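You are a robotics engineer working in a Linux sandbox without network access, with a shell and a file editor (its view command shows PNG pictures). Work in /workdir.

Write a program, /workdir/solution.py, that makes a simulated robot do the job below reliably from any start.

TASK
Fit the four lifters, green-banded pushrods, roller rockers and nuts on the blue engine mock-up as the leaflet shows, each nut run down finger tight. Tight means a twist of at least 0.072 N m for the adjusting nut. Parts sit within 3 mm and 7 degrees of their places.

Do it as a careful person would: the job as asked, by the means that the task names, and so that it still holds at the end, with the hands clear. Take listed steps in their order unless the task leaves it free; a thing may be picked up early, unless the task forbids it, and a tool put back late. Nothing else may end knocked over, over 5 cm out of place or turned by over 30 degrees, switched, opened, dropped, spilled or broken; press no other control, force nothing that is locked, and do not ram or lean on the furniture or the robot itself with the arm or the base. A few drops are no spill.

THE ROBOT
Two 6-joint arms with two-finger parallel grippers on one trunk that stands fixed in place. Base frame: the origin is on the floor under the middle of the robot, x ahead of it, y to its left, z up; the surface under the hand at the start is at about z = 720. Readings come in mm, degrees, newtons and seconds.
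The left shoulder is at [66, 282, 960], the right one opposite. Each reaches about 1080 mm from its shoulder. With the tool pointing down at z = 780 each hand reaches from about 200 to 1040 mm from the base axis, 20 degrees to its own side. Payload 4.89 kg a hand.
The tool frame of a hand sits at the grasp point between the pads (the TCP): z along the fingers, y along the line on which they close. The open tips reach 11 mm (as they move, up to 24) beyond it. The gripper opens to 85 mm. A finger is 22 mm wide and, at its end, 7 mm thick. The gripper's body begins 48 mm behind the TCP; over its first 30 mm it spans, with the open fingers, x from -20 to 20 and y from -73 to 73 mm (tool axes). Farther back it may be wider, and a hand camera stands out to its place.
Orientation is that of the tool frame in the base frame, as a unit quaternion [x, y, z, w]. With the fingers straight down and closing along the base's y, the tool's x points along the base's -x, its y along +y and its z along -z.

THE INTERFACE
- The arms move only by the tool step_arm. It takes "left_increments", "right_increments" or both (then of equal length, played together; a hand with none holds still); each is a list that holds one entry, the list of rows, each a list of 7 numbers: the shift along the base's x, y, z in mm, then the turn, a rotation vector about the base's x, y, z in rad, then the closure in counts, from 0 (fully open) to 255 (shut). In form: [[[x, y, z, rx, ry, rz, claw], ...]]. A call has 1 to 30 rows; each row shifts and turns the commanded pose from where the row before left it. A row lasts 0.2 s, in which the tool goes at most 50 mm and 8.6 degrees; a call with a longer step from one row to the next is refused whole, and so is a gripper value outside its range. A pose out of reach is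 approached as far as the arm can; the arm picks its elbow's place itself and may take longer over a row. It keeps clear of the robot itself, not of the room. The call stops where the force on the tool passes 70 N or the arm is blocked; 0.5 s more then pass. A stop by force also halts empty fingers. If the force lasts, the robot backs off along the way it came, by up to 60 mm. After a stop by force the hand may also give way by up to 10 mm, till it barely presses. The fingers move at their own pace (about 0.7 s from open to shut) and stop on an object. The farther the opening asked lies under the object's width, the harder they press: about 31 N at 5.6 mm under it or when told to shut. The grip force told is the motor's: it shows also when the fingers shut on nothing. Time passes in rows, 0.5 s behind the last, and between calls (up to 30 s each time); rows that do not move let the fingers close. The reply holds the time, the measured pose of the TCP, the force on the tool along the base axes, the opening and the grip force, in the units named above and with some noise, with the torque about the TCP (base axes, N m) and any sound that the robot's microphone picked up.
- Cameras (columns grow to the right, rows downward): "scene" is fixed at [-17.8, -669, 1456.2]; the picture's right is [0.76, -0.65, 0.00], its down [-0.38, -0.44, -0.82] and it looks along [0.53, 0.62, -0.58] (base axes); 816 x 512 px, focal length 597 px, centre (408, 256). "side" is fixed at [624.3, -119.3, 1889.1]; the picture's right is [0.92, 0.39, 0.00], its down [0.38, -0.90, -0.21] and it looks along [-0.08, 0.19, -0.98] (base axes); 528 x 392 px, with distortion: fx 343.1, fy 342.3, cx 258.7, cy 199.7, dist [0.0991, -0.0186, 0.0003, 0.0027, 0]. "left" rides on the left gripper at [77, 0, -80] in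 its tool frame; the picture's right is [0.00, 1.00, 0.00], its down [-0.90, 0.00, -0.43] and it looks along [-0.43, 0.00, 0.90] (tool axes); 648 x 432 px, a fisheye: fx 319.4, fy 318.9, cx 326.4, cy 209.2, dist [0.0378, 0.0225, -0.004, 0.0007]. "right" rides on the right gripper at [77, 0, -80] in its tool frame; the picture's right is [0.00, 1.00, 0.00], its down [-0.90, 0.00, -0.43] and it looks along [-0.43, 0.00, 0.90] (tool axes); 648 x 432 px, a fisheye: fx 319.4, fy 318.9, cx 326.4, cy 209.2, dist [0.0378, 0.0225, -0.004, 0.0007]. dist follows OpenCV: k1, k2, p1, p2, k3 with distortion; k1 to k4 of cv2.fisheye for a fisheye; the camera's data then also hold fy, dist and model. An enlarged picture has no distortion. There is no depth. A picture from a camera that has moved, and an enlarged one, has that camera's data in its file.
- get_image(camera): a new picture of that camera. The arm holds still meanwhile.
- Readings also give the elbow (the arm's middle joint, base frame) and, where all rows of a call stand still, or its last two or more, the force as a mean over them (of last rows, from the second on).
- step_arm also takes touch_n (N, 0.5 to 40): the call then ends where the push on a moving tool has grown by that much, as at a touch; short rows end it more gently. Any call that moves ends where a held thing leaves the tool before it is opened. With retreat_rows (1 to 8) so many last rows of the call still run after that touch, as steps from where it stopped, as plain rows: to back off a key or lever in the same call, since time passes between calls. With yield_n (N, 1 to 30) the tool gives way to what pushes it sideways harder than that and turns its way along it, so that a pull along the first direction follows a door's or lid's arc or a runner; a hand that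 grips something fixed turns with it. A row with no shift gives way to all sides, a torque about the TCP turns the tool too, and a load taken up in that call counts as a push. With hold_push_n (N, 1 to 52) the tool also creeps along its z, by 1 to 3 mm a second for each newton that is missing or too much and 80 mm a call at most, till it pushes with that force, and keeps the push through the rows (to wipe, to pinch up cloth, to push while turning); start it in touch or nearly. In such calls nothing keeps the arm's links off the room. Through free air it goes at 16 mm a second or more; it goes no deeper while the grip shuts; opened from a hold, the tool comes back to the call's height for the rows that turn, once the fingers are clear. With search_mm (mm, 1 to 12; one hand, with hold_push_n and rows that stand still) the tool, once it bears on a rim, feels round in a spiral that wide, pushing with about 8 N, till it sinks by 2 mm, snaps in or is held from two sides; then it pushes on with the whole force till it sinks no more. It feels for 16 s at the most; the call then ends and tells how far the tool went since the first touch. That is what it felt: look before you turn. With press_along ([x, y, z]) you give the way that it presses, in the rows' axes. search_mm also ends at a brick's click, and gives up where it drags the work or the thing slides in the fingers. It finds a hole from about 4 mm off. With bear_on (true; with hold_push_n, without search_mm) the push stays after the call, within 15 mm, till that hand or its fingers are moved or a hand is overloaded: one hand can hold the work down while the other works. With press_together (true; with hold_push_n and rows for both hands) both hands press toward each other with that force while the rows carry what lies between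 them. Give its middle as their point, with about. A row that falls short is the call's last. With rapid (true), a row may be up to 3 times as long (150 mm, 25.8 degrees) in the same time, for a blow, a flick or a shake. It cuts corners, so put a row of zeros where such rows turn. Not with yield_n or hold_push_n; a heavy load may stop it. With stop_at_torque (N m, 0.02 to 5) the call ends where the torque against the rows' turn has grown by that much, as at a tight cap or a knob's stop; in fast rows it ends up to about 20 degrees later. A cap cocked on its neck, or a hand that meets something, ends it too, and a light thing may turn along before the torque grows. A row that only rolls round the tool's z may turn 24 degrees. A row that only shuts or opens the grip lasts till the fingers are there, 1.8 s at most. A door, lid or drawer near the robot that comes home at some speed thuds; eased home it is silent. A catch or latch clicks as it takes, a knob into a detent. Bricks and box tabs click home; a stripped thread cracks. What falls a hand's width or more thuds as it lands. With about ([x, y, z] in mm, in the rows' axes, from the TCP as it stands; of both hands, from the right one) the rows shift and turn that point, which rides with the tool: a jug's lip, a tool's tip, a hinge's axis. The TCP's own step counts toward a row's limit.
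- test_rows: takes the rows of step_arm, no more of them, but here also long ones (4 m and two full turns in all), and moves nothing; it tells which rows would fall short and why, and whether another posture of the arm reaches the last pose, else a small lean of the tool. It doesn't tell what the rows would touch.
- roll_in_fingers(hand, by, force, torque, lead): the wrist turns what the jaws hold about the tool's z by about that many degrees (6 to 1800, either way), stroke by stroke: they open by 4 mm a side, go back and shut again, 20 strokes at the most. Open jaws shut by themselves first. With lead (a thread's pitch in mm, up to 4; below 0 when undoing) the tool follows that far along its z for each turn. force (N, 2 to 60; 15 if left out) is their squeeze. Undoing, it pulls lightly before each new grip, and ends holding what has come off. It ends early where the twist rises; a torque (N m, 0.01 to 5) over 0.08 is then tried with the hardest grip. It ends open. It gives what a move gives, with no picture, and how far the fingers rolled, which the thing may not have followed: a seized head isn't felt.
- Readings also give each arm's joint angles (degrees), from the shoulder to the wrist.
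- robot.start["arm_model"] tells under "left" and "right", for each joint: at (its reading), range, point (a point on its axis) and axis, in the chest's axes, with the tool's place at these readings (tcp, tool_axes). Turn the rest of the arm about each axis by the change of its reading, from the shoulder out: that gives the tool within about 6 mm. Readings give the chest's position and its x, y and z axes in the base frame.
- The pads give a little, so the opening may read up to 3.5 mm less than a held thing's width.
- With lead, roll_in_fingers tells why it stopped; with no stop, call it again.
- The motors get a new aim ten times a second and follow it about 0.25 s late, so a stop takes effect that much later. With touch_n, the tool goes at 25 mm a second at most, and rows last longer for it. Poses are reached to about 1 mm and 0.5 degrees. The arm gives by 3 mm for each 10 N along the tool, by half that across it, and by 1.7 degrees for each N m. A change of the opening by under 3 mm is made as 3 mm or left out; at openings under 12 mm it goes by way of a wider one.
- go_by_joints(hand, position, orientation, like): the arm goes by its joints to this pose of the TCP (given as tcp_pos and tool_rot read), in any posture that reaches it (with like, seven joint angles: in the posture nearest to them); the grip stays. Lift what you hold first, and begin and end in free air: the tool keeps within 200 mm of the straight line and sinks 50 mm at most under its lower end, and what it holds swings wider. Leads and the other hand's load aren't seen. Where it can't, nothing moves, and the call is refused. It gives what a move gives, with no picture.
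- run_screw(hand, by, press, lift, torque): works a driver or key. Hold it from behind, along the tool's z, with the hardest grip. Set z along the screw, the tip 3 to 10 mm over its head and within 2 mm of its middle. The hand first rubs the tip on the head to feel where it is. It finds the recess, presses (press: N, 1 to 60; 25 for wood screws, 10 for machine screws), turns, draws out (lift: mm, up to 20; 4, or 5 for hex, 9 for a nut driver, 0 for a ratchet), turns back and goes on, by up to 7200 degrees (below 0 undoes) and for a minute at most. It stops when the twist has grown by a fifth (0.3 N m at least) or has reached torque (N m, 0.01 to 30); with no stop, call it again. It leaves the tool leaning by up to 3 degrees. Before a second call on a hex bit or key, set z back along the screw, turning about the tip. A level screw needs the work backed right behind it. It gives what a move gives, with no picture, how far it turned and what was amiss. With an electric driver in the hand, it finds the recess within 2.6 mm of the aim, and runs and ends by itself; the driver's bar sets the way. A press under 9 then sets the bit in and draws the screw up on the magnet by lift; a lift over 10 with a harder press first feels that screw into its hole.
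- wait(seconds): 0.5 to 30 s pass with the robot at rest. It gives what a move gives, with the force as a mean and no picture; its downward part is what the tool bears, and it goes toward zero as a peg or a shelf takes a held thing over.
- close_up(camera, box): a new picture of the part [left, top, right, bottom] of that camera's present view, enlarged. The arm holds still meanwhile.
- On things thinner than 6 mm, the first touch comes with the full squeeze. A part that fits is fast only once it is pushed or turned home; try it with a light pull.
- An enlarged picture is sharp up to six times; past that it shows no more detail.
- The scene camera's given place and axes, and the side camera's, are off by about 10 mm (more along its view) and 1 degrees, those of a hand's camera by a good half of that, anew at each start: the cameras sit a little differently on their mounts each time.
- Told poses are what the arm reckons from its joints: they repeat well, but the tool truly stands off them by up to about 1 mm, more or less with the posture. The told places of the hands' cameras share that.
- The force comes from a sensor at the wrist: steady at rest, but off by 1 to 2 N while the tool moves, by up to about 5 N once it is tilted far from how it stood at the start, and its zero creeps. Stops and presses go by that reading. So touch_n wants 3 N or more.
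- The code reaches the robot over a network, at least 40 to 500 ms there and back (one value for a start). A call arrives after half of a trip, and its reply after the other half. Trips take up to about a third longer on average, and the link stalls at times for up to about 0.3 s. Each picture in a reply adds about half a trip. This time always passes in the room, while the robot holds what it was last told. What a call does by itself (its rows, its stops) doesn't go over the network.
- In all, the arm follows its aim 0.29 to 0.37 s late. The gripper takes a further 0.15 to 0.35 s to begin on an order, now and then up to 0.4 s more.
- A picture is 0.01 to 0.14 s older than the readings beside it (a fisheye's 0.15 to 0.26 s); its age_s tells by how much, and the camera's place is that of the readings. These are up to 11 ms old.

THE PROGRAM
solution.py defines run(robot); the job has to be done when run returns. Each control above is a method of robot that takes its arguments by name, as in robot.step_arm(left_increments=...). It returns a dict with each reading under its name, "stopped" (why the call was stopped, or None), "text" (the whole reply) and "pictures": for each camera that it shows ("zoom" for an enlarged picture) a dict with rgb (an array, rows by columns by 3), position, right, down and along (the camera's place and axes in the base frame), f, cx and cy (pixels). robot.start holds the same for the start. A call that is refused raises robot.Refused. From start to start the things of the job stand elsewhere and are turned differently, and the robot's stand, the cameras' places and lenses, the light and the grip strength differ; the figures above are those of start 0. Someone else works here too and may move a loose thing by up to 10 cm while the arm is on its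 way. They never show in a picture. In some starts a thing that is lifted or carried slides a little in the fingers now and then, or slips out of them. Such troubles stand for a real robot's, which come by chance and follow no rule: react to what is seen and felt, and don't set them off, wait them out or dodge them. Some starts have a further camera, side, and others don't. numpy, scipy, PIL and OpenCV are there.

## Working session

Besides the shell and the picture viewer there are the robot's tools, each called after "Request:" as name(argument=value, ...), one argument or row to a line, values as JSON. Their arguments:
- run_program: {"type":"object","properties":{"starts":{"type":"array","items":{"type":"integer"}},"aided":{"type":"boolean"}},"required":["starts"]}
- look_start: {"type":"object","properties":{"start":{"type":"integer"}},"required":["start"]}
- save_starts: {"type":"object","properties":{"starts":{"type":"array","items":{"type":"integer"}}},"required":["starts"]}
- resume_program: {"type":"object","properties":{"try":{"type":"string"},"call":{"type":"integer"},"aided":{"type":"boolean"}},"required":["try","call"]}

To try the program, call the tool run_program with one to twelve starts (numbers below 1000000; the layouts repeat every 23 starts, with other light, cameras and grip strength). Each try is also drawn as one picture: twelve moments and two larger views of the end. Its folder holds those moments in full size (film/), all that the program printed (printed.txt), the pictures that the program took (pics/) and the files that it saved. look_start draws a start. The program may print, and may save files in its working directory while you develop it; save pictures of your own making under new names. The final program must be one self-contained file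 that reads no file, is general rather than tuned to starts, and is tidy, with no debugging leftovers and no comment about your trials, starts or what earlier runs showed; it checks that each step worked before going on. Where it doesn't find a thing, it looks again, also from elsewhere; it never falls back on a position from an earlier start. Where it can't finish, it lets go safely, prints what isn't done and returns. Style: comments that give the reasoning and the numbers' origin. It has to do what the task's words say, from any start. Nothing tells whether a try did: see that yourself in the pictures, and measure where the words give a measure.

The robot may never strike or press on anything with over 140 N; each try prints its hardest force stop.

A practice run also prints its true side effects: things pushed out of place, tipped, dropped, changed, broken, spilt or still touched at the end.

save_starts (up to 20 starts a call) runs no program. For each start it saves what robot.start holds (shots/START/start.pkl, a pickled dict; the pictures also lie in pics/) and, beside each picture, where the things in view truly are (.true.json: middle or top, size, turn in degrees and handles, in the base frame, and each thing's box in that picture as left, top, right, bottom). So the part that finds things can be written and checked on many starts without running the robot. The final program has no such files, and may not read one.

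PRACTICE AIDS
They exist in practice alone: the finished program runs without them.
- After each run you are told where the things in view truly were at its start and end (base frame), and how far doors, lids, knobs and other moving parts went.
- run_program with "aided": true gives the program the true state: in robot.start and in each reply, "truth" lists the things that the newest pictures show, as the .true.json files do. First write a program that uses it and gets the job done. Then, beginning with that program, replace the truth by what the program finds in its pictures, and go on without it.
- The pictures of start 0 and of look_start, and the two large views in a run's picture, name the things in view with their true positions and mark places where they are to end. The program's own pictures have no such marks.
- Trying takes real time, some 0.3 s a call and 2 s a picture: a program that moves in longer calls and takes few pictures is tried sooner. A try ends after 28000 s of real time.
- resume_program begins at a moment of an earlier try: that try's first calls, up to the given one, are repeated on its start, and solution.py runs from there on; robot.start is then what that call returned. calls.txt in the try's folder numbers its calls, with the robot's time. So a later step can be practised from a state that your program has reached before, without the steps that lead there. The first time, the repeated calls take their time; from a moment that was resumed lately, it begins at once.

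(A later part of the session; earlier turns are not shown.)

```bash
cd /workdir && sed -n 1,420p src/m_job.py
```

```text
# ------------------------------------------------------------------------------------- the job

DIRECTIONS = np.vstack([Z] + [unit(ring(np.tan(np.radians(lean)), 1, 12)) for lean in (12, 24, 36, 48, 62)])
# Camera places in the engine's frame for the left hand (mirrored for the right), each with a roll.
# Those for calibrating differ widely in roll and tilt: that tells the camera's seat from the
# engine's place. Those for the survey list the middles of the patches of bench that they picture.
ENGINE_EYES = [((-210, 0, 440), 0), ((-90, 160, 490), -60), ((30, 30, 540), -90), ((-40, 0, 540), 0),
               ((-90, -160, 490), 60), ((130, 60, 520), 90)]
BESIDE, BEYOND = [(-70, 270), (130, 270)], [(-50, 470), (130, 470)]
SURVEY_EYES = [((-170, 80, 450), 0, [(-120, 0), (-100, 220)]), ((-90, 270, 420), 0, BESIDE),
               ((30, 440, 400), -60, BESIDE + BEYOND), ((170, 290, 420), 60, BESIDE + BEYOND),
               ((170, 90, 490), 90, [(180, 0), (180, 220)])]


def count_through(items, test):
    """How many items there are up to and including the last one that passes the test."""
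    return max((k + 1 for k, item in enumerate(items) if test(item)), default=0)


class Job:
    """Looks, plans and acts, one part at a time."""

    def __init__(self, robot):
        self.robot, self.scene = robot, None
        self.arms = [Arm(robot, side) for side in ("left", "right")]
        self.holding = None  # the move under way, from the grip until the release
        self.held = None  # meanwhile, the part's frame in the tool's
        self.is_stale = True  # whether the bench has to be surveyed (again)
        self.setbacks = []  # (arm, place) of each part that an arm did not get on with
        self.failed = []  # the tool poses of the grips and releases that went wrong

    def other(self, arm):
        return self.arms[arm is self.arms[0]]

    # ----- getting about

    def planner(self, arm, load=(), but=()):
        other = self.other(arm)
        room = Room(self.scene.solids(but) + arm_solids(other.side, other.angles))
        return Planner(arm.side, room, round(arm.gap), load)

    def go(self, arm, goal, load=(), but=(), midway=None):
        """Takes the hand to a pose, by feel where it is tight. `midway` is called shortly before."""
        planner = self.planner(arm, load, but)
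        out, back = planner.way_out(arm.aim) or [arm.aim], planner.way_out(goal)
        way = back and planner.clearance(goal) > -5 and planner.route(out[-1], back[-1])
        if not way:
            raise Trouble(f"there is no free way for the {arm.side} arm")
        poses = planner.paced(way)
        narrow = count_through(poses, lambda tool: planner.clearance(tool) < 7)
        arm.creep(out[1:] + poses[:narrow], 12)
        high = max(narrow, count_through(poses, lambda tool: not midway or tool[2, 3] > BENCH_Z + 235))
        arm.travel(poses[narrow:high])
        if midway:
            midway()
        arm.travel(poses[high:])
        arm.creep(back[-2::-1], 6)

    def park(self, arm):
        if norm((arm.rest - arm.tool)[:3, 3]) > 10:
            self.go(arm, arm.rest)

    # ----- looking

    def aim_camera(self, arm, point, eyes, roll=None):
        """Takes the camera to the best place in reach among (cost, eye) pairs; tells if it did."""
        options = []
        for (cost, eye), degrees in itertools.product(eyes, range(-180, 180, 30)):
            # The point is put 8 degrees above the picture's middle, away from the fingers.
            camera = aimed(eye, point - eye, (self.scene.engine @ turn(Z, degrees))[:3, 1]) @ turn(X, -8)
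            tool = camera @ inverse(HAND_CAMERA @ arm.mount)
            angles = posture(arm.side, tool, 3)
            if angles is not None:
                effort = 0.2 * norm(angles - arm.angles) if roll is None else 0.5 * abs(degrees - roll)
                options.append((cost + effort, tool))
        if options and not self.holding:
            self.park(self.other(arm))
        planner = self.planner(arm)
        opened = Planner(arm.side, planner.room, 85)
        tools = (tool for _, tool in sorted(options, key=lambda option: option[0]) if opened.clearance(tool, 26) > 25)
        for tool in itertools.islice(tools, 3):
            with contextlib.suppress(Trouble):
                self.go(arm, tool)
                arm.set_gap(85)
                return True
        return False

    def look_from(self, arm, eye, roll, points, width):
        """Pictures of points from about a place, all in the engine's frame; none if out of reach."""
        eye, points = carry(self.scene.engine, eye), carry(self.scene.engine, points)
        wanted, far = unit(unit(eye - points).mean(0)), norm(eye - points).mean()
        middle = eye - far * wanted
        eyes = [(3 * angle(way, wanted), middle + far * way) for way in (wanted, *DIRECTIONS)
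                if angle(way, wanted) < 30]
        return [arm.picture(point, width) for point in points] if self.aim_camera(arm, middle, eyes, roll) else []

    def look_closely(self, arm, things, width, count, along=0 * Z):
        """Pictures of things from well apart, from where little hides them, and maybe along an axis."""
        middle = np.mean([thing.middle for thing in things], 0)
        marks = np.vstack([carry(thing.frame, thing.kind.shape.points[::3]) for thing in things])
        screens, views = self.scene.screens(things), []
        if self.holding:
            screens += placed(self.holding.arm.tool, hand_solids(self.holding.arm.gap))
        covered = np.array([hidden(middle + 400 * way, marks, screens).mean() for way in DIRECTIONS])
        for _ in range(count):
            apart = [min([angle(way, view.eye - middle) for view in views] + [45]) for way in DIRECTIONS]
            eyes = [(250 * (share - abs(way @ along)) - 2.5 * degrees + abs(angle(way, Z) - 26) + far / 5,
                     middle + far * way)
                    for way, share, degrees in zip(DIRECTIONS, covered, apart) for far in (220, 290, 370, 460)
                    if degrees > 10 and share < covered.min() + 0.5]
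            if self.aim_camera(arm, middle, eyes):
                views.append(arm.picture(middle, width))
        return views

    def find_engine(self):
        """Finds the engine roughly by its colour; then each hand measures it and its own camera."""
        cameras = self.robot.start["pictures"]
        frame, area = find_blue_engine([View(picture) for picture in cameras.values()])
        if area < 15000:  # square mm; the block shows about three times that
            for arm in self.arms:
                arm.travel(arm.line(shift(z=max(0, arm.rest[2, 3] - arm.aim[2, 3])) @ arm.aim, 12))
                arm.travel(arm.line(arm.rest, 12))
            frame, area = find_blue_engine([View(arm.call("get_image", camera=name)["pictures"][name])
                                            for name in cameras])
        if area < 8000:
            raise Trouble("the blue engine is not to be seen")
        self.scene = Scene(frame)
        for arm in sorted(self.arms, key=lambda arm: norm((arm.rest - frame)[:3, 3])):
            sign = 1 if arm.side == "left" else -1
            views = [view for (x, y, z), roll in ENGINE_EYES
                     for view in self.look_from(arm, (x, sign * y, z), sign * roll, [(5, 0, 210)], 300)]
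            sightings = [(view, engine_in(view, self.scene.engine)) for view in views]
            sightings = [pair for pair in sightings if pair[1] is not None]
            if len(sightings) >= 3:
                arm.mount, arm.engine = calibrate(sightings)
                self.scene.engine = between(self.able_arms()[0].engine, self.able_arms()[-1].engine, 0.5)
        if not self.able_arms():
            raise Trouble("neither hand's camera could measure the engine")

    def able_arms(self):
        return [arm for arm in self.arms if arm.engine is not None]

    def nearest_arm(self):
        return min(self.able_arms(), key=lambda arm: norm((arm.rest - self.scene.engine)[:3, 3]))

    def inspect(self, arm, kind, stations):
        """Looks at some stations, and sees at all four whether the topmost part sits in its place.

        Whatever is not as expected gets a look of its own before it is believed. Gives the pictures.
        """
        scene = self.scene
        views = self.look_closely(arm, [scene.at(kind, y) for y in stations], 280, 3)
        things = [scene.at(kind, y) for y in STATIONS]
        things += [scene.at(under, y) for under in STEPS[:STEPS.index(kind)][-1:] for y in scene.open_stations(kind)]
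        for thing in things:
            depth = scene.depth_in_seat(thing, views, arm.engine)
            if (depth is None) == (thing in scene.things) or thing.is_tight and depth < kind.run - 2.5:
                closer = self.look_closely(arm, [thing], thing.kind.field, 4)
                if len(closer) > 1:
                    scene.revise(thing, scene.depth_in_seat(thing, closer, arm.engine))
                    self.is_stale |= thing not in scene.things
        return views

    def survey(self, kind):
        """Pictures the engine and the bench round it; while something is missing, also from elsewhere."""
        views = self.inspect(self.nearest_arm(), kind, STATIONS)
        for jitter in (0, 45):
            for sign, (eye, roll, patches) in itertools.product((1, -1), SURVEY_EYES):
                eye = np.multiply(eye, (1, sign, 1)) + Planner.random.normal(0, jitter, 3) * (1, 1, 0)
                for arm in self.able_arms()[::sign]:
                    pictures = self.look_from(arm, eye, sign * roll, [(x, sign * y, 0) for x, y in patches], 330)
                    views += pictures
                    if pictures:
                        break
            self.scene.take_stock(views)
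            if self.scene.is_complete():
                break
        self.is_stale = False

    def glance(self, arm, point, width=450):
        """A picture that bears out that nothing round a point has been moved since it was found."""
        view = arm.picture(point, width)
        moved = self.scene.moved_thing(view)
        if moved:
            raise Trouble(f"a {moved.kind.name} is no longer where it was seen")
        return view

    # ----- deciding

    def grip_planner(self, arm, thing):
        return GripPlanner(self.scene, arm, self.other(arm), thing, self.failed)

    def easiest(self, things):
        """The arm and the part that promise least trouble."""
        def effort(pair):
            arm, thing = pair
            planner = self.grip_planner(arm, thing)
            move, far = planner.direct(thing.frame), norm(thing.middle - arm.rest[:3, 3])
            setbacks = sum(used is arm and norm(place - thing.middle) < 20 for used, place in self.setbacks)
            cost = move.cost if move else far / 100 + (20 if planner.proper_takes(thing.frame) else 30)
            return cost + 12 * setbacks

        return min(itertools.product(self.able_arms(), things), key=effort)

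    def choose(self, arm, thing, is_due=True):
        """The best move: to the engine, else to a spot from which it can go there, else into the open."""
        planner, stopgaps = self.grip_planner(arm, thing), []
        move = is_due and planner.direct(thing.frame)
        if move:
            return move
        onward = [planner] + [self.grip_planner(other, thing) for other in self.able_arms() if other is not arm]
        for move in itertools.islice(planner.relays(thing.frame), 40):
            if any(next_planner.direct(move.put.frames[0]) for next_planner in onward):
                return move
            stopgaps.append(move)
        return cheapest(stopgaps)

    def examine(self, arm, thing):
        views = self.look_closely(arm, [thing], thing.kind.field, 3)
        if len(views) < 2:
            raise Trouble(f"the {arm.side} camera can't get near the {thing.kind.name}")
        if not self.scene.measure(thing, views):
            self.scene.mirages.append(thing)
            raise Trouble(f"no {thing.kind.name} is where one was seen")
        self.glance(arm, thing.middle)

    def plan(self, arm, thing):
        """Measures a part and finds a move that helps with it; or None.

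        Each setback with a part that no proper grip reaches lets a tighter pinch pass. Once both
        arms have had their turn, the part that fences it in is laid aside instead.
        """
        tries = sum(norm(place - thing.middle) < 20 for _, place in self.setbacks)
        self.setbacks.append((arm, thing.middle))  # it counts if the part is found here again
        self.examine(arm, thing)
        move, fence = self.choose(arm, thing), self.scene.neighbour(thing)
        if not move and fence and tries > 1:
            self.examine(arm, fence)
            move = self.choose(arm, fence, is_due=False)
        return move or self.grip_planner(arm, thing).rescue(3.5 + tries ** 2)

    # ----- handling a part

    def take(self, move):
        """Grips the part and lifts it clear; gives its frame in the tool's."""
        arm, thing, berth, name = move.arm, move.thing, move.take, move.thing.kind.name
        grasp, *_, lifted = [frame @ move.grip.tool for frame in berth.frames]
        arm.set_gap(berth.gap)
        self.go(arm, shift(*berth.away) @ grasp, midway=lambda: self.glance(arm, thing.middle))
        # A last look shows if it is still there, and takes out the arm's error in this posture.
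        view = self.glance(arm, carry(grasp, 18 * Z), 170)
        error, score = thing.kind.shape.offset(view, thing.frame, self.scene.screens([thing]))
        if score > 0.5 and norm(error) > 3:
            raise Trouble(f"the {name} has shifted")
        error *= score > 0.5
        goal = shift(*error[:2], np.clip(error[2], -0.5, 0.5 if move.grip.width < 20 else 3)) @ grasp
        goal = goal @ shift(z=thing.kind.extra_bite)
        if arm.feel(shift(*berth.away / 8) @ goal):
            raise Trouble(f"the fingers met something on the way to the {name}")
        if arm.feel(goal):
            arm.slide(shift(*berth.away / 80) @ arm.aim)
        else:
            arm.trim(goal)
        arm.set_gap(0)
        gap = arm.gap
        if gap < 5 or abs(gap - move.grip.width + 1) > move.grip.slack:  # the pads give a little
            arm.set_gap(berth.gap)
            raise Trouble(f"the fingers shut to {gap:.1f} mm, which is not on the {name}")
        self.holding, self.held = move, inverse(arm.tool) @ shift(*error) @ berth.frames[0]
        arm.creep(arm.line(lifted @ inverse(grasp) @ arm.aim, 4), 15)
        return self.held

    def check_hold(self, move):
        if move.arm.gap < 5:
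            raise Trouble(f"the {move.thing.kind.name} has slipped out of the fingers")

    def in_hand(self, move, held, is_doubted):
        """The part's frame in the tool's: it may have slid or swivelled between the pads.

        The hand's own camera shows if it has, but judges depth too poorly to tell how. For that
        the other hand comes and looks.
        """
        arm, thing, nominal = move.arm, move.thing, inverse(move.grip.tool)
        kind, other = thing.kind, self.other(arm)

        def squared(frame):  # the pads centre the part and set it square to them
            axis = int(abs(nominal[1, 2]) < 0.5) + 1
            was, now = (np.degrees(np.arctan2(f[0, axis], f[2, axis])) for f in (nominal, frame))
            return pose((frame[0, 3], nominal[1, 3], frame[2, 3]), (turn(Y, now - was) @ nominal)[:3, :3])

        thing.frame = arm.tool @ squared(held)
        views = [arm.picture(carry(arm.tool, 15 * Z + held[:3, 3] / 2), kind.field)]
        error, score = max((kind.shape.offset(views[0], thing.frame @ about, ()) for about in kind.turns[:4]),
                           key=lambda pair: pair[1])
        if score > 0.4 and norm(error) < 1.5 and not is_doubted:
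            return squared(inverse(arm.tool) @ shift(*error) @ thing.frame)
        for view in self.look_closely(other, [thing], kind.field, 2 * (other in self.able_arms()), arm.tool[:3, 1]):
            view.frame = arm.engine @ inverse(other.engine) @ view.frame  # as the holding arm reckons
            view.fingers += placed(arm.tool, hand_solids(arm.gap))
            views.append(view)
        self.park(other)
        pads = shift(z=fingertip(move.grip.width) - 6)
        guesses = [arm.tool @ pads @ shift(x, 0, z) @ turn(Y, swivel) @ inverse(pads) @ squared(held) @ about
                   for x, z, swivel in lattice(range(-18, 19, 6), range(-18, 31, 6), [0, -4, 4, -10, 10, -22, 22])
                   for about in kind.turns[:3:2]]
        frame, score = kind.shape.fit(views, guesses, self.scene.screens([thing]), 4, (1, 1, 1, 0.01, 1, 0.01),
                                      arm.tool[:3, :3])
        return squared(inverse(arm.tool) @ frame if score > 0.3 and len(views) > 1 else held)

    def bring(self, move, held):
        """Carries the part to where its way in begins."""
        load = placed(held, move.thing.kind.solids)
        self.go(move.arm, move.put.frames[-1] @ move.grip.tool, load, [move.thing])
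        self.check_hold(move)

    def leave(self, move):
        """Lets go and draws the hand back."""
        move.arm.set_gap(max(move.put.gap, move.arm.gap + 5))
        self.holding = None
        move.arm.creep(move.arm.line(shift(*move.put.away) @ move.arm.aim, 4), 12)

    def set_down(self, move, held):
        self.bring(move, held)
        tool = move.put.frames[0] @ inverse(held)
        if move.arm.feel(shift(z=-4) @ tool):
            move.arm.slide(shift(z=0.5) @ move.arm.aim)
        move.thing.frame = move.arm.tool @ held
        self.leave(move)

    def insert(self, move, held):
        """Lowers the part into its place by feel, and lets go only once it is down."""
        arm, thing, kind = move.arm, move.thing, move.thing.kind
        self.bring(move, held)
        for attempt in range(3):
            held = self.held = self.in_hand(move, held, attempt > 0)
            release, down, *_, above = [frame @ inverse(held) for frame in move.put.frames]
            if min(map(self.planner(arm, but=[thing]).clearance, (release, down, above))) < -2:
                raise Trouble(f"the {kind.name} has slid too far in the fingers")
            arm.creep(arm.line(above, 3), 8)
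            arm.trim(shift(z=kind.entry) @ down)
            arm.feel(shift(z=-2 - (arm.aim - down)[2, 3]) @ arm.aim)
            self.check_hold(move)
            for options in [] if kind is GREEN_ROD else [{}, {"search_mm": 5}]:
                if (arm.tool - down)[2, 3] > 4:
                    arm.press_down(**options)
                    self.check_hold(move)
            if (arm.tool - down)[2, 3] < max(4, kind.entry / 4):
                if kind is GREEN_ROD:
                    arm.travel(arm.line(shift(z=0.5) @ release @ inverse(down) @ arm.aim, 4))
                thing.station = move.station
                self.scene.revise(thing, 0)
                self.leave(move)
                return
            arm.slide(shift(z=(above - arm.aim)[2, 3]) @ arm.aim)
        raise Trouble(f"the {kind.name} did not go down into its place")

    def tighten(self, arm, nut):
        """Runs a nut down from straight above until the twist rises, and tries that twist again."""
        top = arm.engine @ shift(y=nut.station) @ NUT.seat
        # The tips end 2 mm up the hexagon, and so stay 4 mm above the rocker at the end.
        tools = [top @ turn(Z, yaw) @ DOWN @ shift(z=-9 - fingertip(17)) for yaw in range(0, 360, 30)]
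        tools = [tool for tool in tools if all(posture(arm.side, tool @ turn(Z, d)) is not None for d in (-70, 0, 70))]
        if not tools:
            raise Trouble("the nut is out of reach from above")
        tool = shift(z=nut.frame[2, 3] - top[2, 3]) @ min(tools, key=lambda tool: abs(posture(arm.side, tool)[5]))
        self.park(self.other(arm))
        self.go(arm, shift(z=35) @ tool)
        arm.set_gap(27)
        arm.trim(shift(z=16) @ tool)
        if arm.feel(shift(z=-16) @ arm.aim):
            raise Trouble("the fingers met something beside the nut")
        for _ in range(6):
            # 0.12 N m is well over the 0.072 asked for, yet no more than fingers give.
            degrees, is_stopped = arm.roll(by=1200, force=15, torque=0.12, lead=1.06)
            if is_stopped and degrees < 60:
                nut.is_tight = True
                break
        nut.frame = self.scene.engine @ shift(y=nut.station, z=-NUT.run) @ NUT.seat
        arm.slide(shift(z=40) @ arm.aim)
        if not nut.is_tight:
            raise Trouble("the nut did not come tight")

    # ----- the steps of the leaflet

    def fit(self, arm, thing):
        """Fits a part, if need be by way of a better place to take it from."""
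        for _ in range(4):
            move = self.plan(arm, thing)
            if not move:
                return
            self.failed += [berth.frames[0] @ move.grip.tool for berth in (move.take, move.put)]
            held = self.take(move)
            (self.set_down if move.station is None else self.insert)(move, held)
            del self.failed[-2:]  # it went well
            if move.station is not None:
                self.setbacks.clear()
                self.inspect(arm, thing.kind, [move.station])
                return
            arm, _ = self.easiest([thing])

    def advance(self, kind):
        """Does the next thing that a step needs."""
        if self.is_stale:
            self.survey(kind)
            return
        slack = [nut for nut in self.scene.fitted(NUT) if not nut.is_tight]
        if slack:
            self.tighten(self.nearest_arm(), slack[0])
            self.inspect(self.nearest_arm(), NUT, [slack[0].station])
        elif self.scene.loose(kind):
            self.fit(*self.easiest(self.scene.loose(kind)))
        else:
            raise Trouble(f"no more {kind.name}s are to be seen")

    def recover(self):
        """Puts back what a hand still holds. After that, nothing is taken to be where it was."""
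        move, self.is_stale = self.holding, True
        if move and move.arm.gap > 5:
```

```bash
cd /workdir && sed -n 420,460p src/m_job.py; cat src/e_arm.py
```

```text
        if move and move.arm.gap > 5:
            with contextlib.suppress(Trouble):
                self.set_down(move._replace(put=move.take), self.held)
        if self.holding:
            self.scene.revise(move.thing, None)
            self.holding = None
            if move.arm.gap > 5:  # it can't go back, so it is lowered onto whatever is below
                move.arm.feel(shift(z=BENCH_Z - move.arm.aim[2, 3]) @ move.arm.aim)
            move.arm.set_gap(move.arm.gap + 6)

    def assemble(self):
        """Works through the leaflet's steps, till twenty rounds in a row have brought nothing."""
        self.find_engine()
        best, idle = 0, 0
        while any(map(self.scene.lacking, STEPS)):
            try:
                self.advance(next(filter(self.scene.lacking, STEPS)))
            except Trouble as trouble:
                print(f"Trying again, as {trouble}.")
                with contextlib.suppress(Trouble):
                    self.recover()
            best, idle = (self.scene.progress(), 0) if self.scene.progress() > best else (best, idle + 1)
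            if idle == 20:
                raise Trouble("it makes no more headway")


def run(robot):
    job = Job(robot)
    try:
        job.assemble()
        print("All sixteen parts are fitted, and the nuts are tight.")
    except Trouble as trouble:
        counts = [job.scene.lacking(kind) if job.scene else len(STATIONS) for kind in STEPS]
        print(f"Giving up, as {trouble}. Not done: "
              + ", ".join(f"{count} {kind.name}(s)" for count, kind in zip(counts, STEPS) if count))
    for arm in job.arms * 2:  # twice, in case one arm barred the other's way
        with contextlib.suppress(Trouble):
            job.scene and job.park(arm)


# ------------------------------------------------------------------------------------- moving

class Room:
    """The solids to keep clear of, stacked so that many distances are had at once."""

    def __init__(self, solids):
        frames = np.array([solid.frame for solid in solids])
        self.origins, self.axes = frames[:, None, :3, 3], frames[:, :3, :3]
        self.half = np.array([solid.half for solid in solids])[:, None]
        self.is_round = np.array([solid.is_round for solid in solids])

    def distances(self, points, which=slice(None)):
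        """Signed distances: a row for each solid, a column for each point."""
        q, is_round = np.abs((points - self.origins[which]) @ self.axes[which]), self.is_round[which]
        q[is_round, :, 0], q[is_round, :, 1] = np.hypot(q[is_round, :, 0], q[is_round, :, 1]), 0
        x, y, z = np.moveaxis(q - self.half[which], -1, 0)
        outside = np.sqrt(np.maximum(x, 0) ** 2 + np.maximum(y, 0) ** 2 + np.maximum(z, 0) ** 2)
        return outside + np.minimum(np.maximum(np.maximum(x, y), z), 0)

    def gaps(self, cloud, frame, enough):
        """How far each cluster of a cloud is from the solids; those far from them are skipped."""
        near = self.distances(carry(frame, cloud.middles)) - cloud.reaches < enough
        result = np.full(len(cloud.points), float(enough))
        if near.any():
            chosen = near.any(0)[cloud.cluster]
            fine = self.distances(carry(frame, cloud.points[chosen]), near.any(1))
            result[chosen] = np.minimum(fine.min(0) - cloud.radii[chosen], enough)
        return np.minimum.reduceat(result, cloud.starts)

    def clearance(self, cloud, frame=np.eye(4), enough=15.0):
        return self.gaps(cloud, frame, enough).min()


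class Cloud:
    """A moving body as clusters of balls, given as pairs (middle points, radius)."""

    def __init__(self, clusters):
        self.points = np.vstack([points for points, _ in clusters])
        self.cluster = np.repeat(np.arange(len(clusters)), [len(points) for points, _ in clusters])
        self.starts = np.searchsorted(self.cluster, np.arange(len(clusters)))
        self.radii = np.array([radius for _, radius in clusters], float)[self.cluster]
        self.middles = np.array([points.mean(0) for points, _ in clusters])
        self.reaches = np.array([norm(points - points.mean(0)).max() + radius
                                 for points, radius in clusters])


@functools.lru_cache(64)
def hand_cloud(gap, load):
    """The hand with what it holds. Behind the fingers the model is coarse and gets 2 mm more."""
    solids = hand_solids(gap)
    return Cloud([(solid.surface(6), 0) for solid in [*solids[:4], *load]]
                 + [(solid.surface(12), 2) for solid in solids[4:]])


def capsules(spans):
    return [Solid(aimed((a + b) / 2, b - a, (0.3, 0.5, 0.7)), (r, r, norm(b - a) / 2 + r), True)
            for a, b, r in spans]


def arm_solids(side, angles):
    """An arm as the other one must keep clear of it."""
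    hand = post(0, 0, 115, (-200, 40)).moved(link_frames(side, angles)[-1])
    return [hand, *capsules([(a, b, r + 15) for a, b, r in links(side, angles)])]


def between(a, b, share):
    """The pose at a share of the straight way from a to b."""
    return pose(a[:3, 3] + share * (b - a)[:3, 3], spin(share * swing(a, b)) @ a[:3, :3])


def cheapest(options):
    return min(filter(None, options), key=lambda option: option.cost, default=None)


WayOut = namedtuple("WayOut", "poses cost")


class Planner:
    """Finds free ways for one arm, with one opening and load, through one room."""

    MARGIN = 10.0  # kept on the way, as the arm lags behind its aim and rounds corners
    LEVERS = np.array([11, 11, 8, 5, 4, 2])  # about how many mm a degree of each joint moves
    random = np.random.default_rng(0)

    def __init__(self, side, room, gap, load=()):
        self.side, self.room, self.hand = side, room, hand_cloud(gap, tuple(load))

    def tool(self, angles):
        return link_frames(self.side, angles)[-1]

    def gaps(self, tool, enough, is_bold=False):
        """How much room each piece of the hand and arm has; None if out of reach.

        A bold reckoning leaves out the allowance for the hand's coarse model, and most of the arm's.
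        """
        angles = posture(self.side, tool)
        if angles is None:
            return None
        spans, allowance = links(self.side, angles), 4 if is_bold else 8
        hand = self.room.gaps(self.hand, tool, enough) + is_bold * self.hand.radii[self.hand.starts]
        arm = Cloud([(np.linspace(a, b, int(norm(b - a) / 30) + 2), r + allowance) for a, b, r in spans[1:]])
        itself = Room(capsules(spans[:3])).clearance(self.hand, tool, enough + 15) - 15
        return np.concatenate([hand, self.room.gaps(arm, np.eye(4), enough), [itself]])

    def clearance(self, tool, enough=15.0):
        gaps = self.gaps(tool, enough)
        return -np.inf if gaps is None else gaps.min()

    def can_rise(self, tool):
        """Whether the way straight up, to above the engine, is free."""
        had = self.clearance(tool)
        return all(self.clearance(shift(z=rise) @ tool) > min(self.MARGIN, had - 0.7 + 0.05 * rise)
                   for rise in self.random.permutation(np.arange(10, BENCH_Z + 290 - tool[2, 3], 15)))

    def drawn_out(self, tool, pull):
        """The poses through which the hand goes if it is pulled one way while all things repel it.

        Gives them with a mark for how tight it was, or None if the hand does not come free.
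        """
        def nudged(tool, step):  # turns are about the hand's middle, and count in mm at its rim
            middle = carry(tool, -80 * Z)
            return pose(middle + step[:3], spin(step[3:] / 80)) @ shift(*-middle) @ tool

        poses, cost, least = [tool], 0.0, np.minimum(self.gaps(tool, 12) - 0.5, 1)
        for count in range(120):
            gaps, *probes = [self.gaps(nudged(poses[-1], step), 12) for step in 0.5 * np.eye(7, 6, -1)]
            is_stuck = count > 8 and norm((poses[-1] - poses[-8])[:3, 3]) + turned(poses[-1], poses[-8]) < 3
            if is_stuck or any(g is None for g in (gaps, *probes)) or np.any(gaps < least):
                break
            if count % 4 == 3 and self.can_rise(poses[-1]):
                return WayOut(poses, cost)
            slopes, weights = 2 * (np.array(probes) - gaps), 3 / np.maximum(gaps, 1)
            step = np.linalg.solve(np.eye(6) + slopes * weights @ slopes.T, pull + slopes * weights @ (12 - gaps))
            poses.append(nudged(poses[-1], step * min(0.7, 4 / norm(step))))
            cost += weights.max() ** 2
        return None

    def way_out(self, tool):
        """Tool poses that lead from a tight place to one with the full margin; or None."""
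        poses = [tool]
        if not self.can_rise(tool):
            pulls = np.pad(5 * unit([Z, *ring(1, 0.4, 8)]), ((0, 0), (0, 3)))
            way = self.clearance(tool) > -9 and cheapest(self.drawn_out(tool, pull) for pull in pulls)
            if not way:
                return None
            poses = way.poses
        while -9 < self.clearance(poses[-1]) < self.MARGIN and poses[-1][2, 3] < BENCH_Z + 290:
            poses.append(shift(z=4) @ poses[-1])
        return poses

    def is_free(self, a, b, ends):
        """Whether the way between two postures keeps the margin, which shrinks near the ends."""
        count = int(norm((b - a) * self.LEVERS) / 10) + 2
        for angles in self.random.permutation(np.linspace(a, b, count + 1)[1:]):
            needed = min(self.MARGIN, *(had - 0.7 + 0.04 * norm((angles - end) * self.LEVERS)
                                        for end, had in ends))
            if self.clearance(self.tool(angles), self.MARGIN) < needed:
                return False
        return True

    def route(self, start, goal, tries=500):
        """Postures that lead from one tool pose to another, or None.

        A tree of free moves grows from either end, mostly upward, until the two can be joined.
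        """
        roots = [posture(self.side, tool) for tool in (start, goal)]
        if any(root is None for root in roots):
            return None
        ends = [(root, self.clearance(tool)) for root, tool in zip(roots, (start, goal))]
        if self.is_free(*roots, ends):
            return roots
        trees = [[[root]] for root in roots]
        for attempt in range(tries):
            mine, other = trees[attempt % 2], trees[1 - attempt % 2]
            branch = mine[-1 if attempt < 10 else self.random.integers(len(mine))]
            tool = self.tool(branch[-1])
            if attempt < 10:
                tool = shift(z=70) @ tool
            else:
                size = self.random.choice([0.15, 0.4, 1.0])
                way = self.random.normal(0, 40, 3) + self.random.random(2) @ [90 * Z, -90 * tool[:3, 2]]
                twist = self.random.normal(0, 0.25, 3) + self.random.normal(0, 0.6) * tool[:3, 2]
                tool = pose(tool[:3, 3] + size * way, spin(size * twist) @ tool[:3, :3])
            angles = posture(self.side, tool)
            if angles is None or not self.is_free(branch[-1], angles, ends):
                continue
            mine.append(branch + [angles])
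            highest = max(other, key=lambda way: self.tool(way[-1])[2, 3])
            nearest = min(other, key=lambda way: norm((way[-1] - angles) * self.LEVERS))
            for rest in [nearest] + [highest] * (highest is not nearest):
                if self.is_free(angles, rest[-1], ends):
                    way = mine[-1] + rest[::-1]
                    return self.shortened(way[::-1] if attempt % 2 else way, ends)
        return None

    def shortened(self, way, ends):
        result, i = [way[0]], 0
        while i < len(way) - 1:
            i = next(j for j in range(len(way) - 1, i, -1)
                     if j == i + 1 or self.is_free(way[i], way[j], ends))
            result.append(way[i])
        return result

    def paced(self, way):
        """A tool pose for each row along the way: the less room there is, the shorter the row."""
        poses = [self.tool(way[0])]
        for a, b in zip(way, way[1:]):
            share = 0.0
            while share < 1:
                stride = np.clip(5 + 0.55 * self.clearance(poses[-1], 70), 6, 42)
                ahead = self.tool(a + (share + 0.001) * (b - a))
                moved, swung = norm((ahead - poses[-1])[:3, 3]), turned(ahead, poses[-1])
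                rows = max((moved + 1.5 * swung) / stride, swung / 7.8, 1e-6)
                share = min(1.0, share + 0.001 / rows)
                poses.append(self.tool(a + share * (b - a)))
        return poses[1:]


class Arm:
    """One arm with its gripper and camera."""

    def __init__(self, robot, side):
        self.robot, self.side, self.reply = robot, side, robot.start
        self.mount = np.eye(4)  # how the camera truly sits, against where it is told to be
        self.engine = None  # the engine's frame as this arm reckons it
        self.aim = self.tool  # the commanded pose, from which rows count
        self.closure = 0
        self.rest = mirrored(side, shift(300, 600, 1230) @ DOWN)  # high up, outside its own shoulder

    def reading(self, name):
        return self.reply[f"{self.side}_{name}"]

    @property
    def tool(self):
        return pose(self.reading("tcp_pos"), Rotation.from_quat(self.reading("tool_rot")).as_matrix())

    @property
    def gap(self):
        return self.reading("finger_gap")

    @property
    def angles(self):
        return np.delete(self.reading("joint angles"), 2)  # the third of the seven never turns

    def call(self, control, **arguments):
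        try:
            return getattr(self.robot, control)(**arguments)
        except self.robot.Refused as refusal:
            raise Trouble(f"the robot refused {control}: {refusal}") from refusal

    def follow(self, poses, **options):
        """Plays a row for each pose. Gives why the robot stopped early, or None."""
        for first in range(0, len(poses), 30):
            batch = poses[first:first + 30]
            rows = [[*(b - a)[:3, 3].tolist(), *swing(a, b).tolist(), self.closure]
                    for a, b in zip([self.aim, *batch], batch)]
            self.reply = self.call("step_arm", **{f"{self.side}_increments": [rows]}, **options)
            self.aim, stopped = batch[-1], self.reply["stopped"]
            warnings = [key for key in self.reply if "out of reach" in key or "leant on" in key]
            if stopped or warnings or "hold_push_n" in options:
                self.aim = self.tool
                if warnings:
                    raise Trouble(warnings[0])
                return stopped
        return None

    def travel(self, poses):
        stopped = self.follow(poses + poses[-1:] * 2)  # two still rows let the arm come to rest
        if stopped:
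            raise Trouble(f"the {self.side} arm stopped on its way: {stopped}")

    def line(self, goal, stride):
        count = int((norm((goal - self.aim)[:3, 3]) + 1.5 * turned(goal, self.aim)) / stride) + 1
        return [between(self.aim, goal, (k + 1) / count) for k in range(count)]

    def slide(self, goal):
        self.travel(self.line(goal, 7))

    def feel(self, goal, force=4):
        """Goes straight toward a pose till something is touched; 4 N is just over the noise."""
        return self.follow(self.line(goal, 3), touch_n=force)

    def creep(self, poses, force):
        stopped = self.follow(poses, touch_n=force)
        if stopped:
            raise Trouble(f"the {self.side} hand stopped in a narrow place: {stopped}")

    def trim(self, goal):
        """Goes to a pose more exactly than the 1 or 2 mm that the arm manages, unless it touches."""
        self.slide(goal)
        force = np.array(self.reading("ft_force"))
        for _ in range(5):
            miss = (goal - self.tool)[:3, 3]
            if norm(miss) < 0.4 or norm(self.reading("ft_force") - force) > 2.5:
                break
            self.travel([shift(*0.7 * miss) @ self.aim])

    def press_down(self, **options):
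        """Pushes down lightly for 2.4 s: enough for a chamfer to lead a part in, and 35 mm on."""
        self.follow([self.aim] * 12, hold_push_n=8, press_along=[0, 0, -1], **options)

    def set_gap(self, gap):
        closure = int(np.clip(round(3 * (85 - gap)), 0, 255))
        if closure != self.closure or abs(gap - self.gap) > 3:
            self.closure = closure
            self.follow([self.aim])

    def roll(self, **options):
        """Turns what is between the fingers. Gives how far, and whether the twist stopped it."""
        self.reply = self.call("roll_in_fingers", hand=self.side, **options)
        self.aim, self.closure = self.tool, round(3 * (85 - self.gap))
        return float(self.reply.get("fingers rolled", 0)), "twist" in (self.reply["stopped"] or "")

    def picture(self, point, width):
        """An enlarged picture that shows so many mm around a point."""
        camera = self.robot.start["pictures"][self.side]
        q = carry(inverse(self.tool @ HAND_CAMERA @ self.mount), point)
        middle = (camera["cx"], camera["cy"]) + camera["f"] * unit(q[:2]) * np.radians(angle(q, Z))
        half = np.clip(camera["f"] * np.arctan(width / 2 / norm(q)), 50, 200)
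        middle = np.clip(middle, half, np.array(camera["rgb"].shape[1::-1]) - half)
        corners = [int(value) for value in (*(middle - half), *(middle + half))]
        view = View(self.call("close_up", camera=self.side, box=corners)["pictures"]["zoom"], self.mount)
        view.fingers = placed(self.tool, hand_solids(self.gap)[:10])
        return view
```

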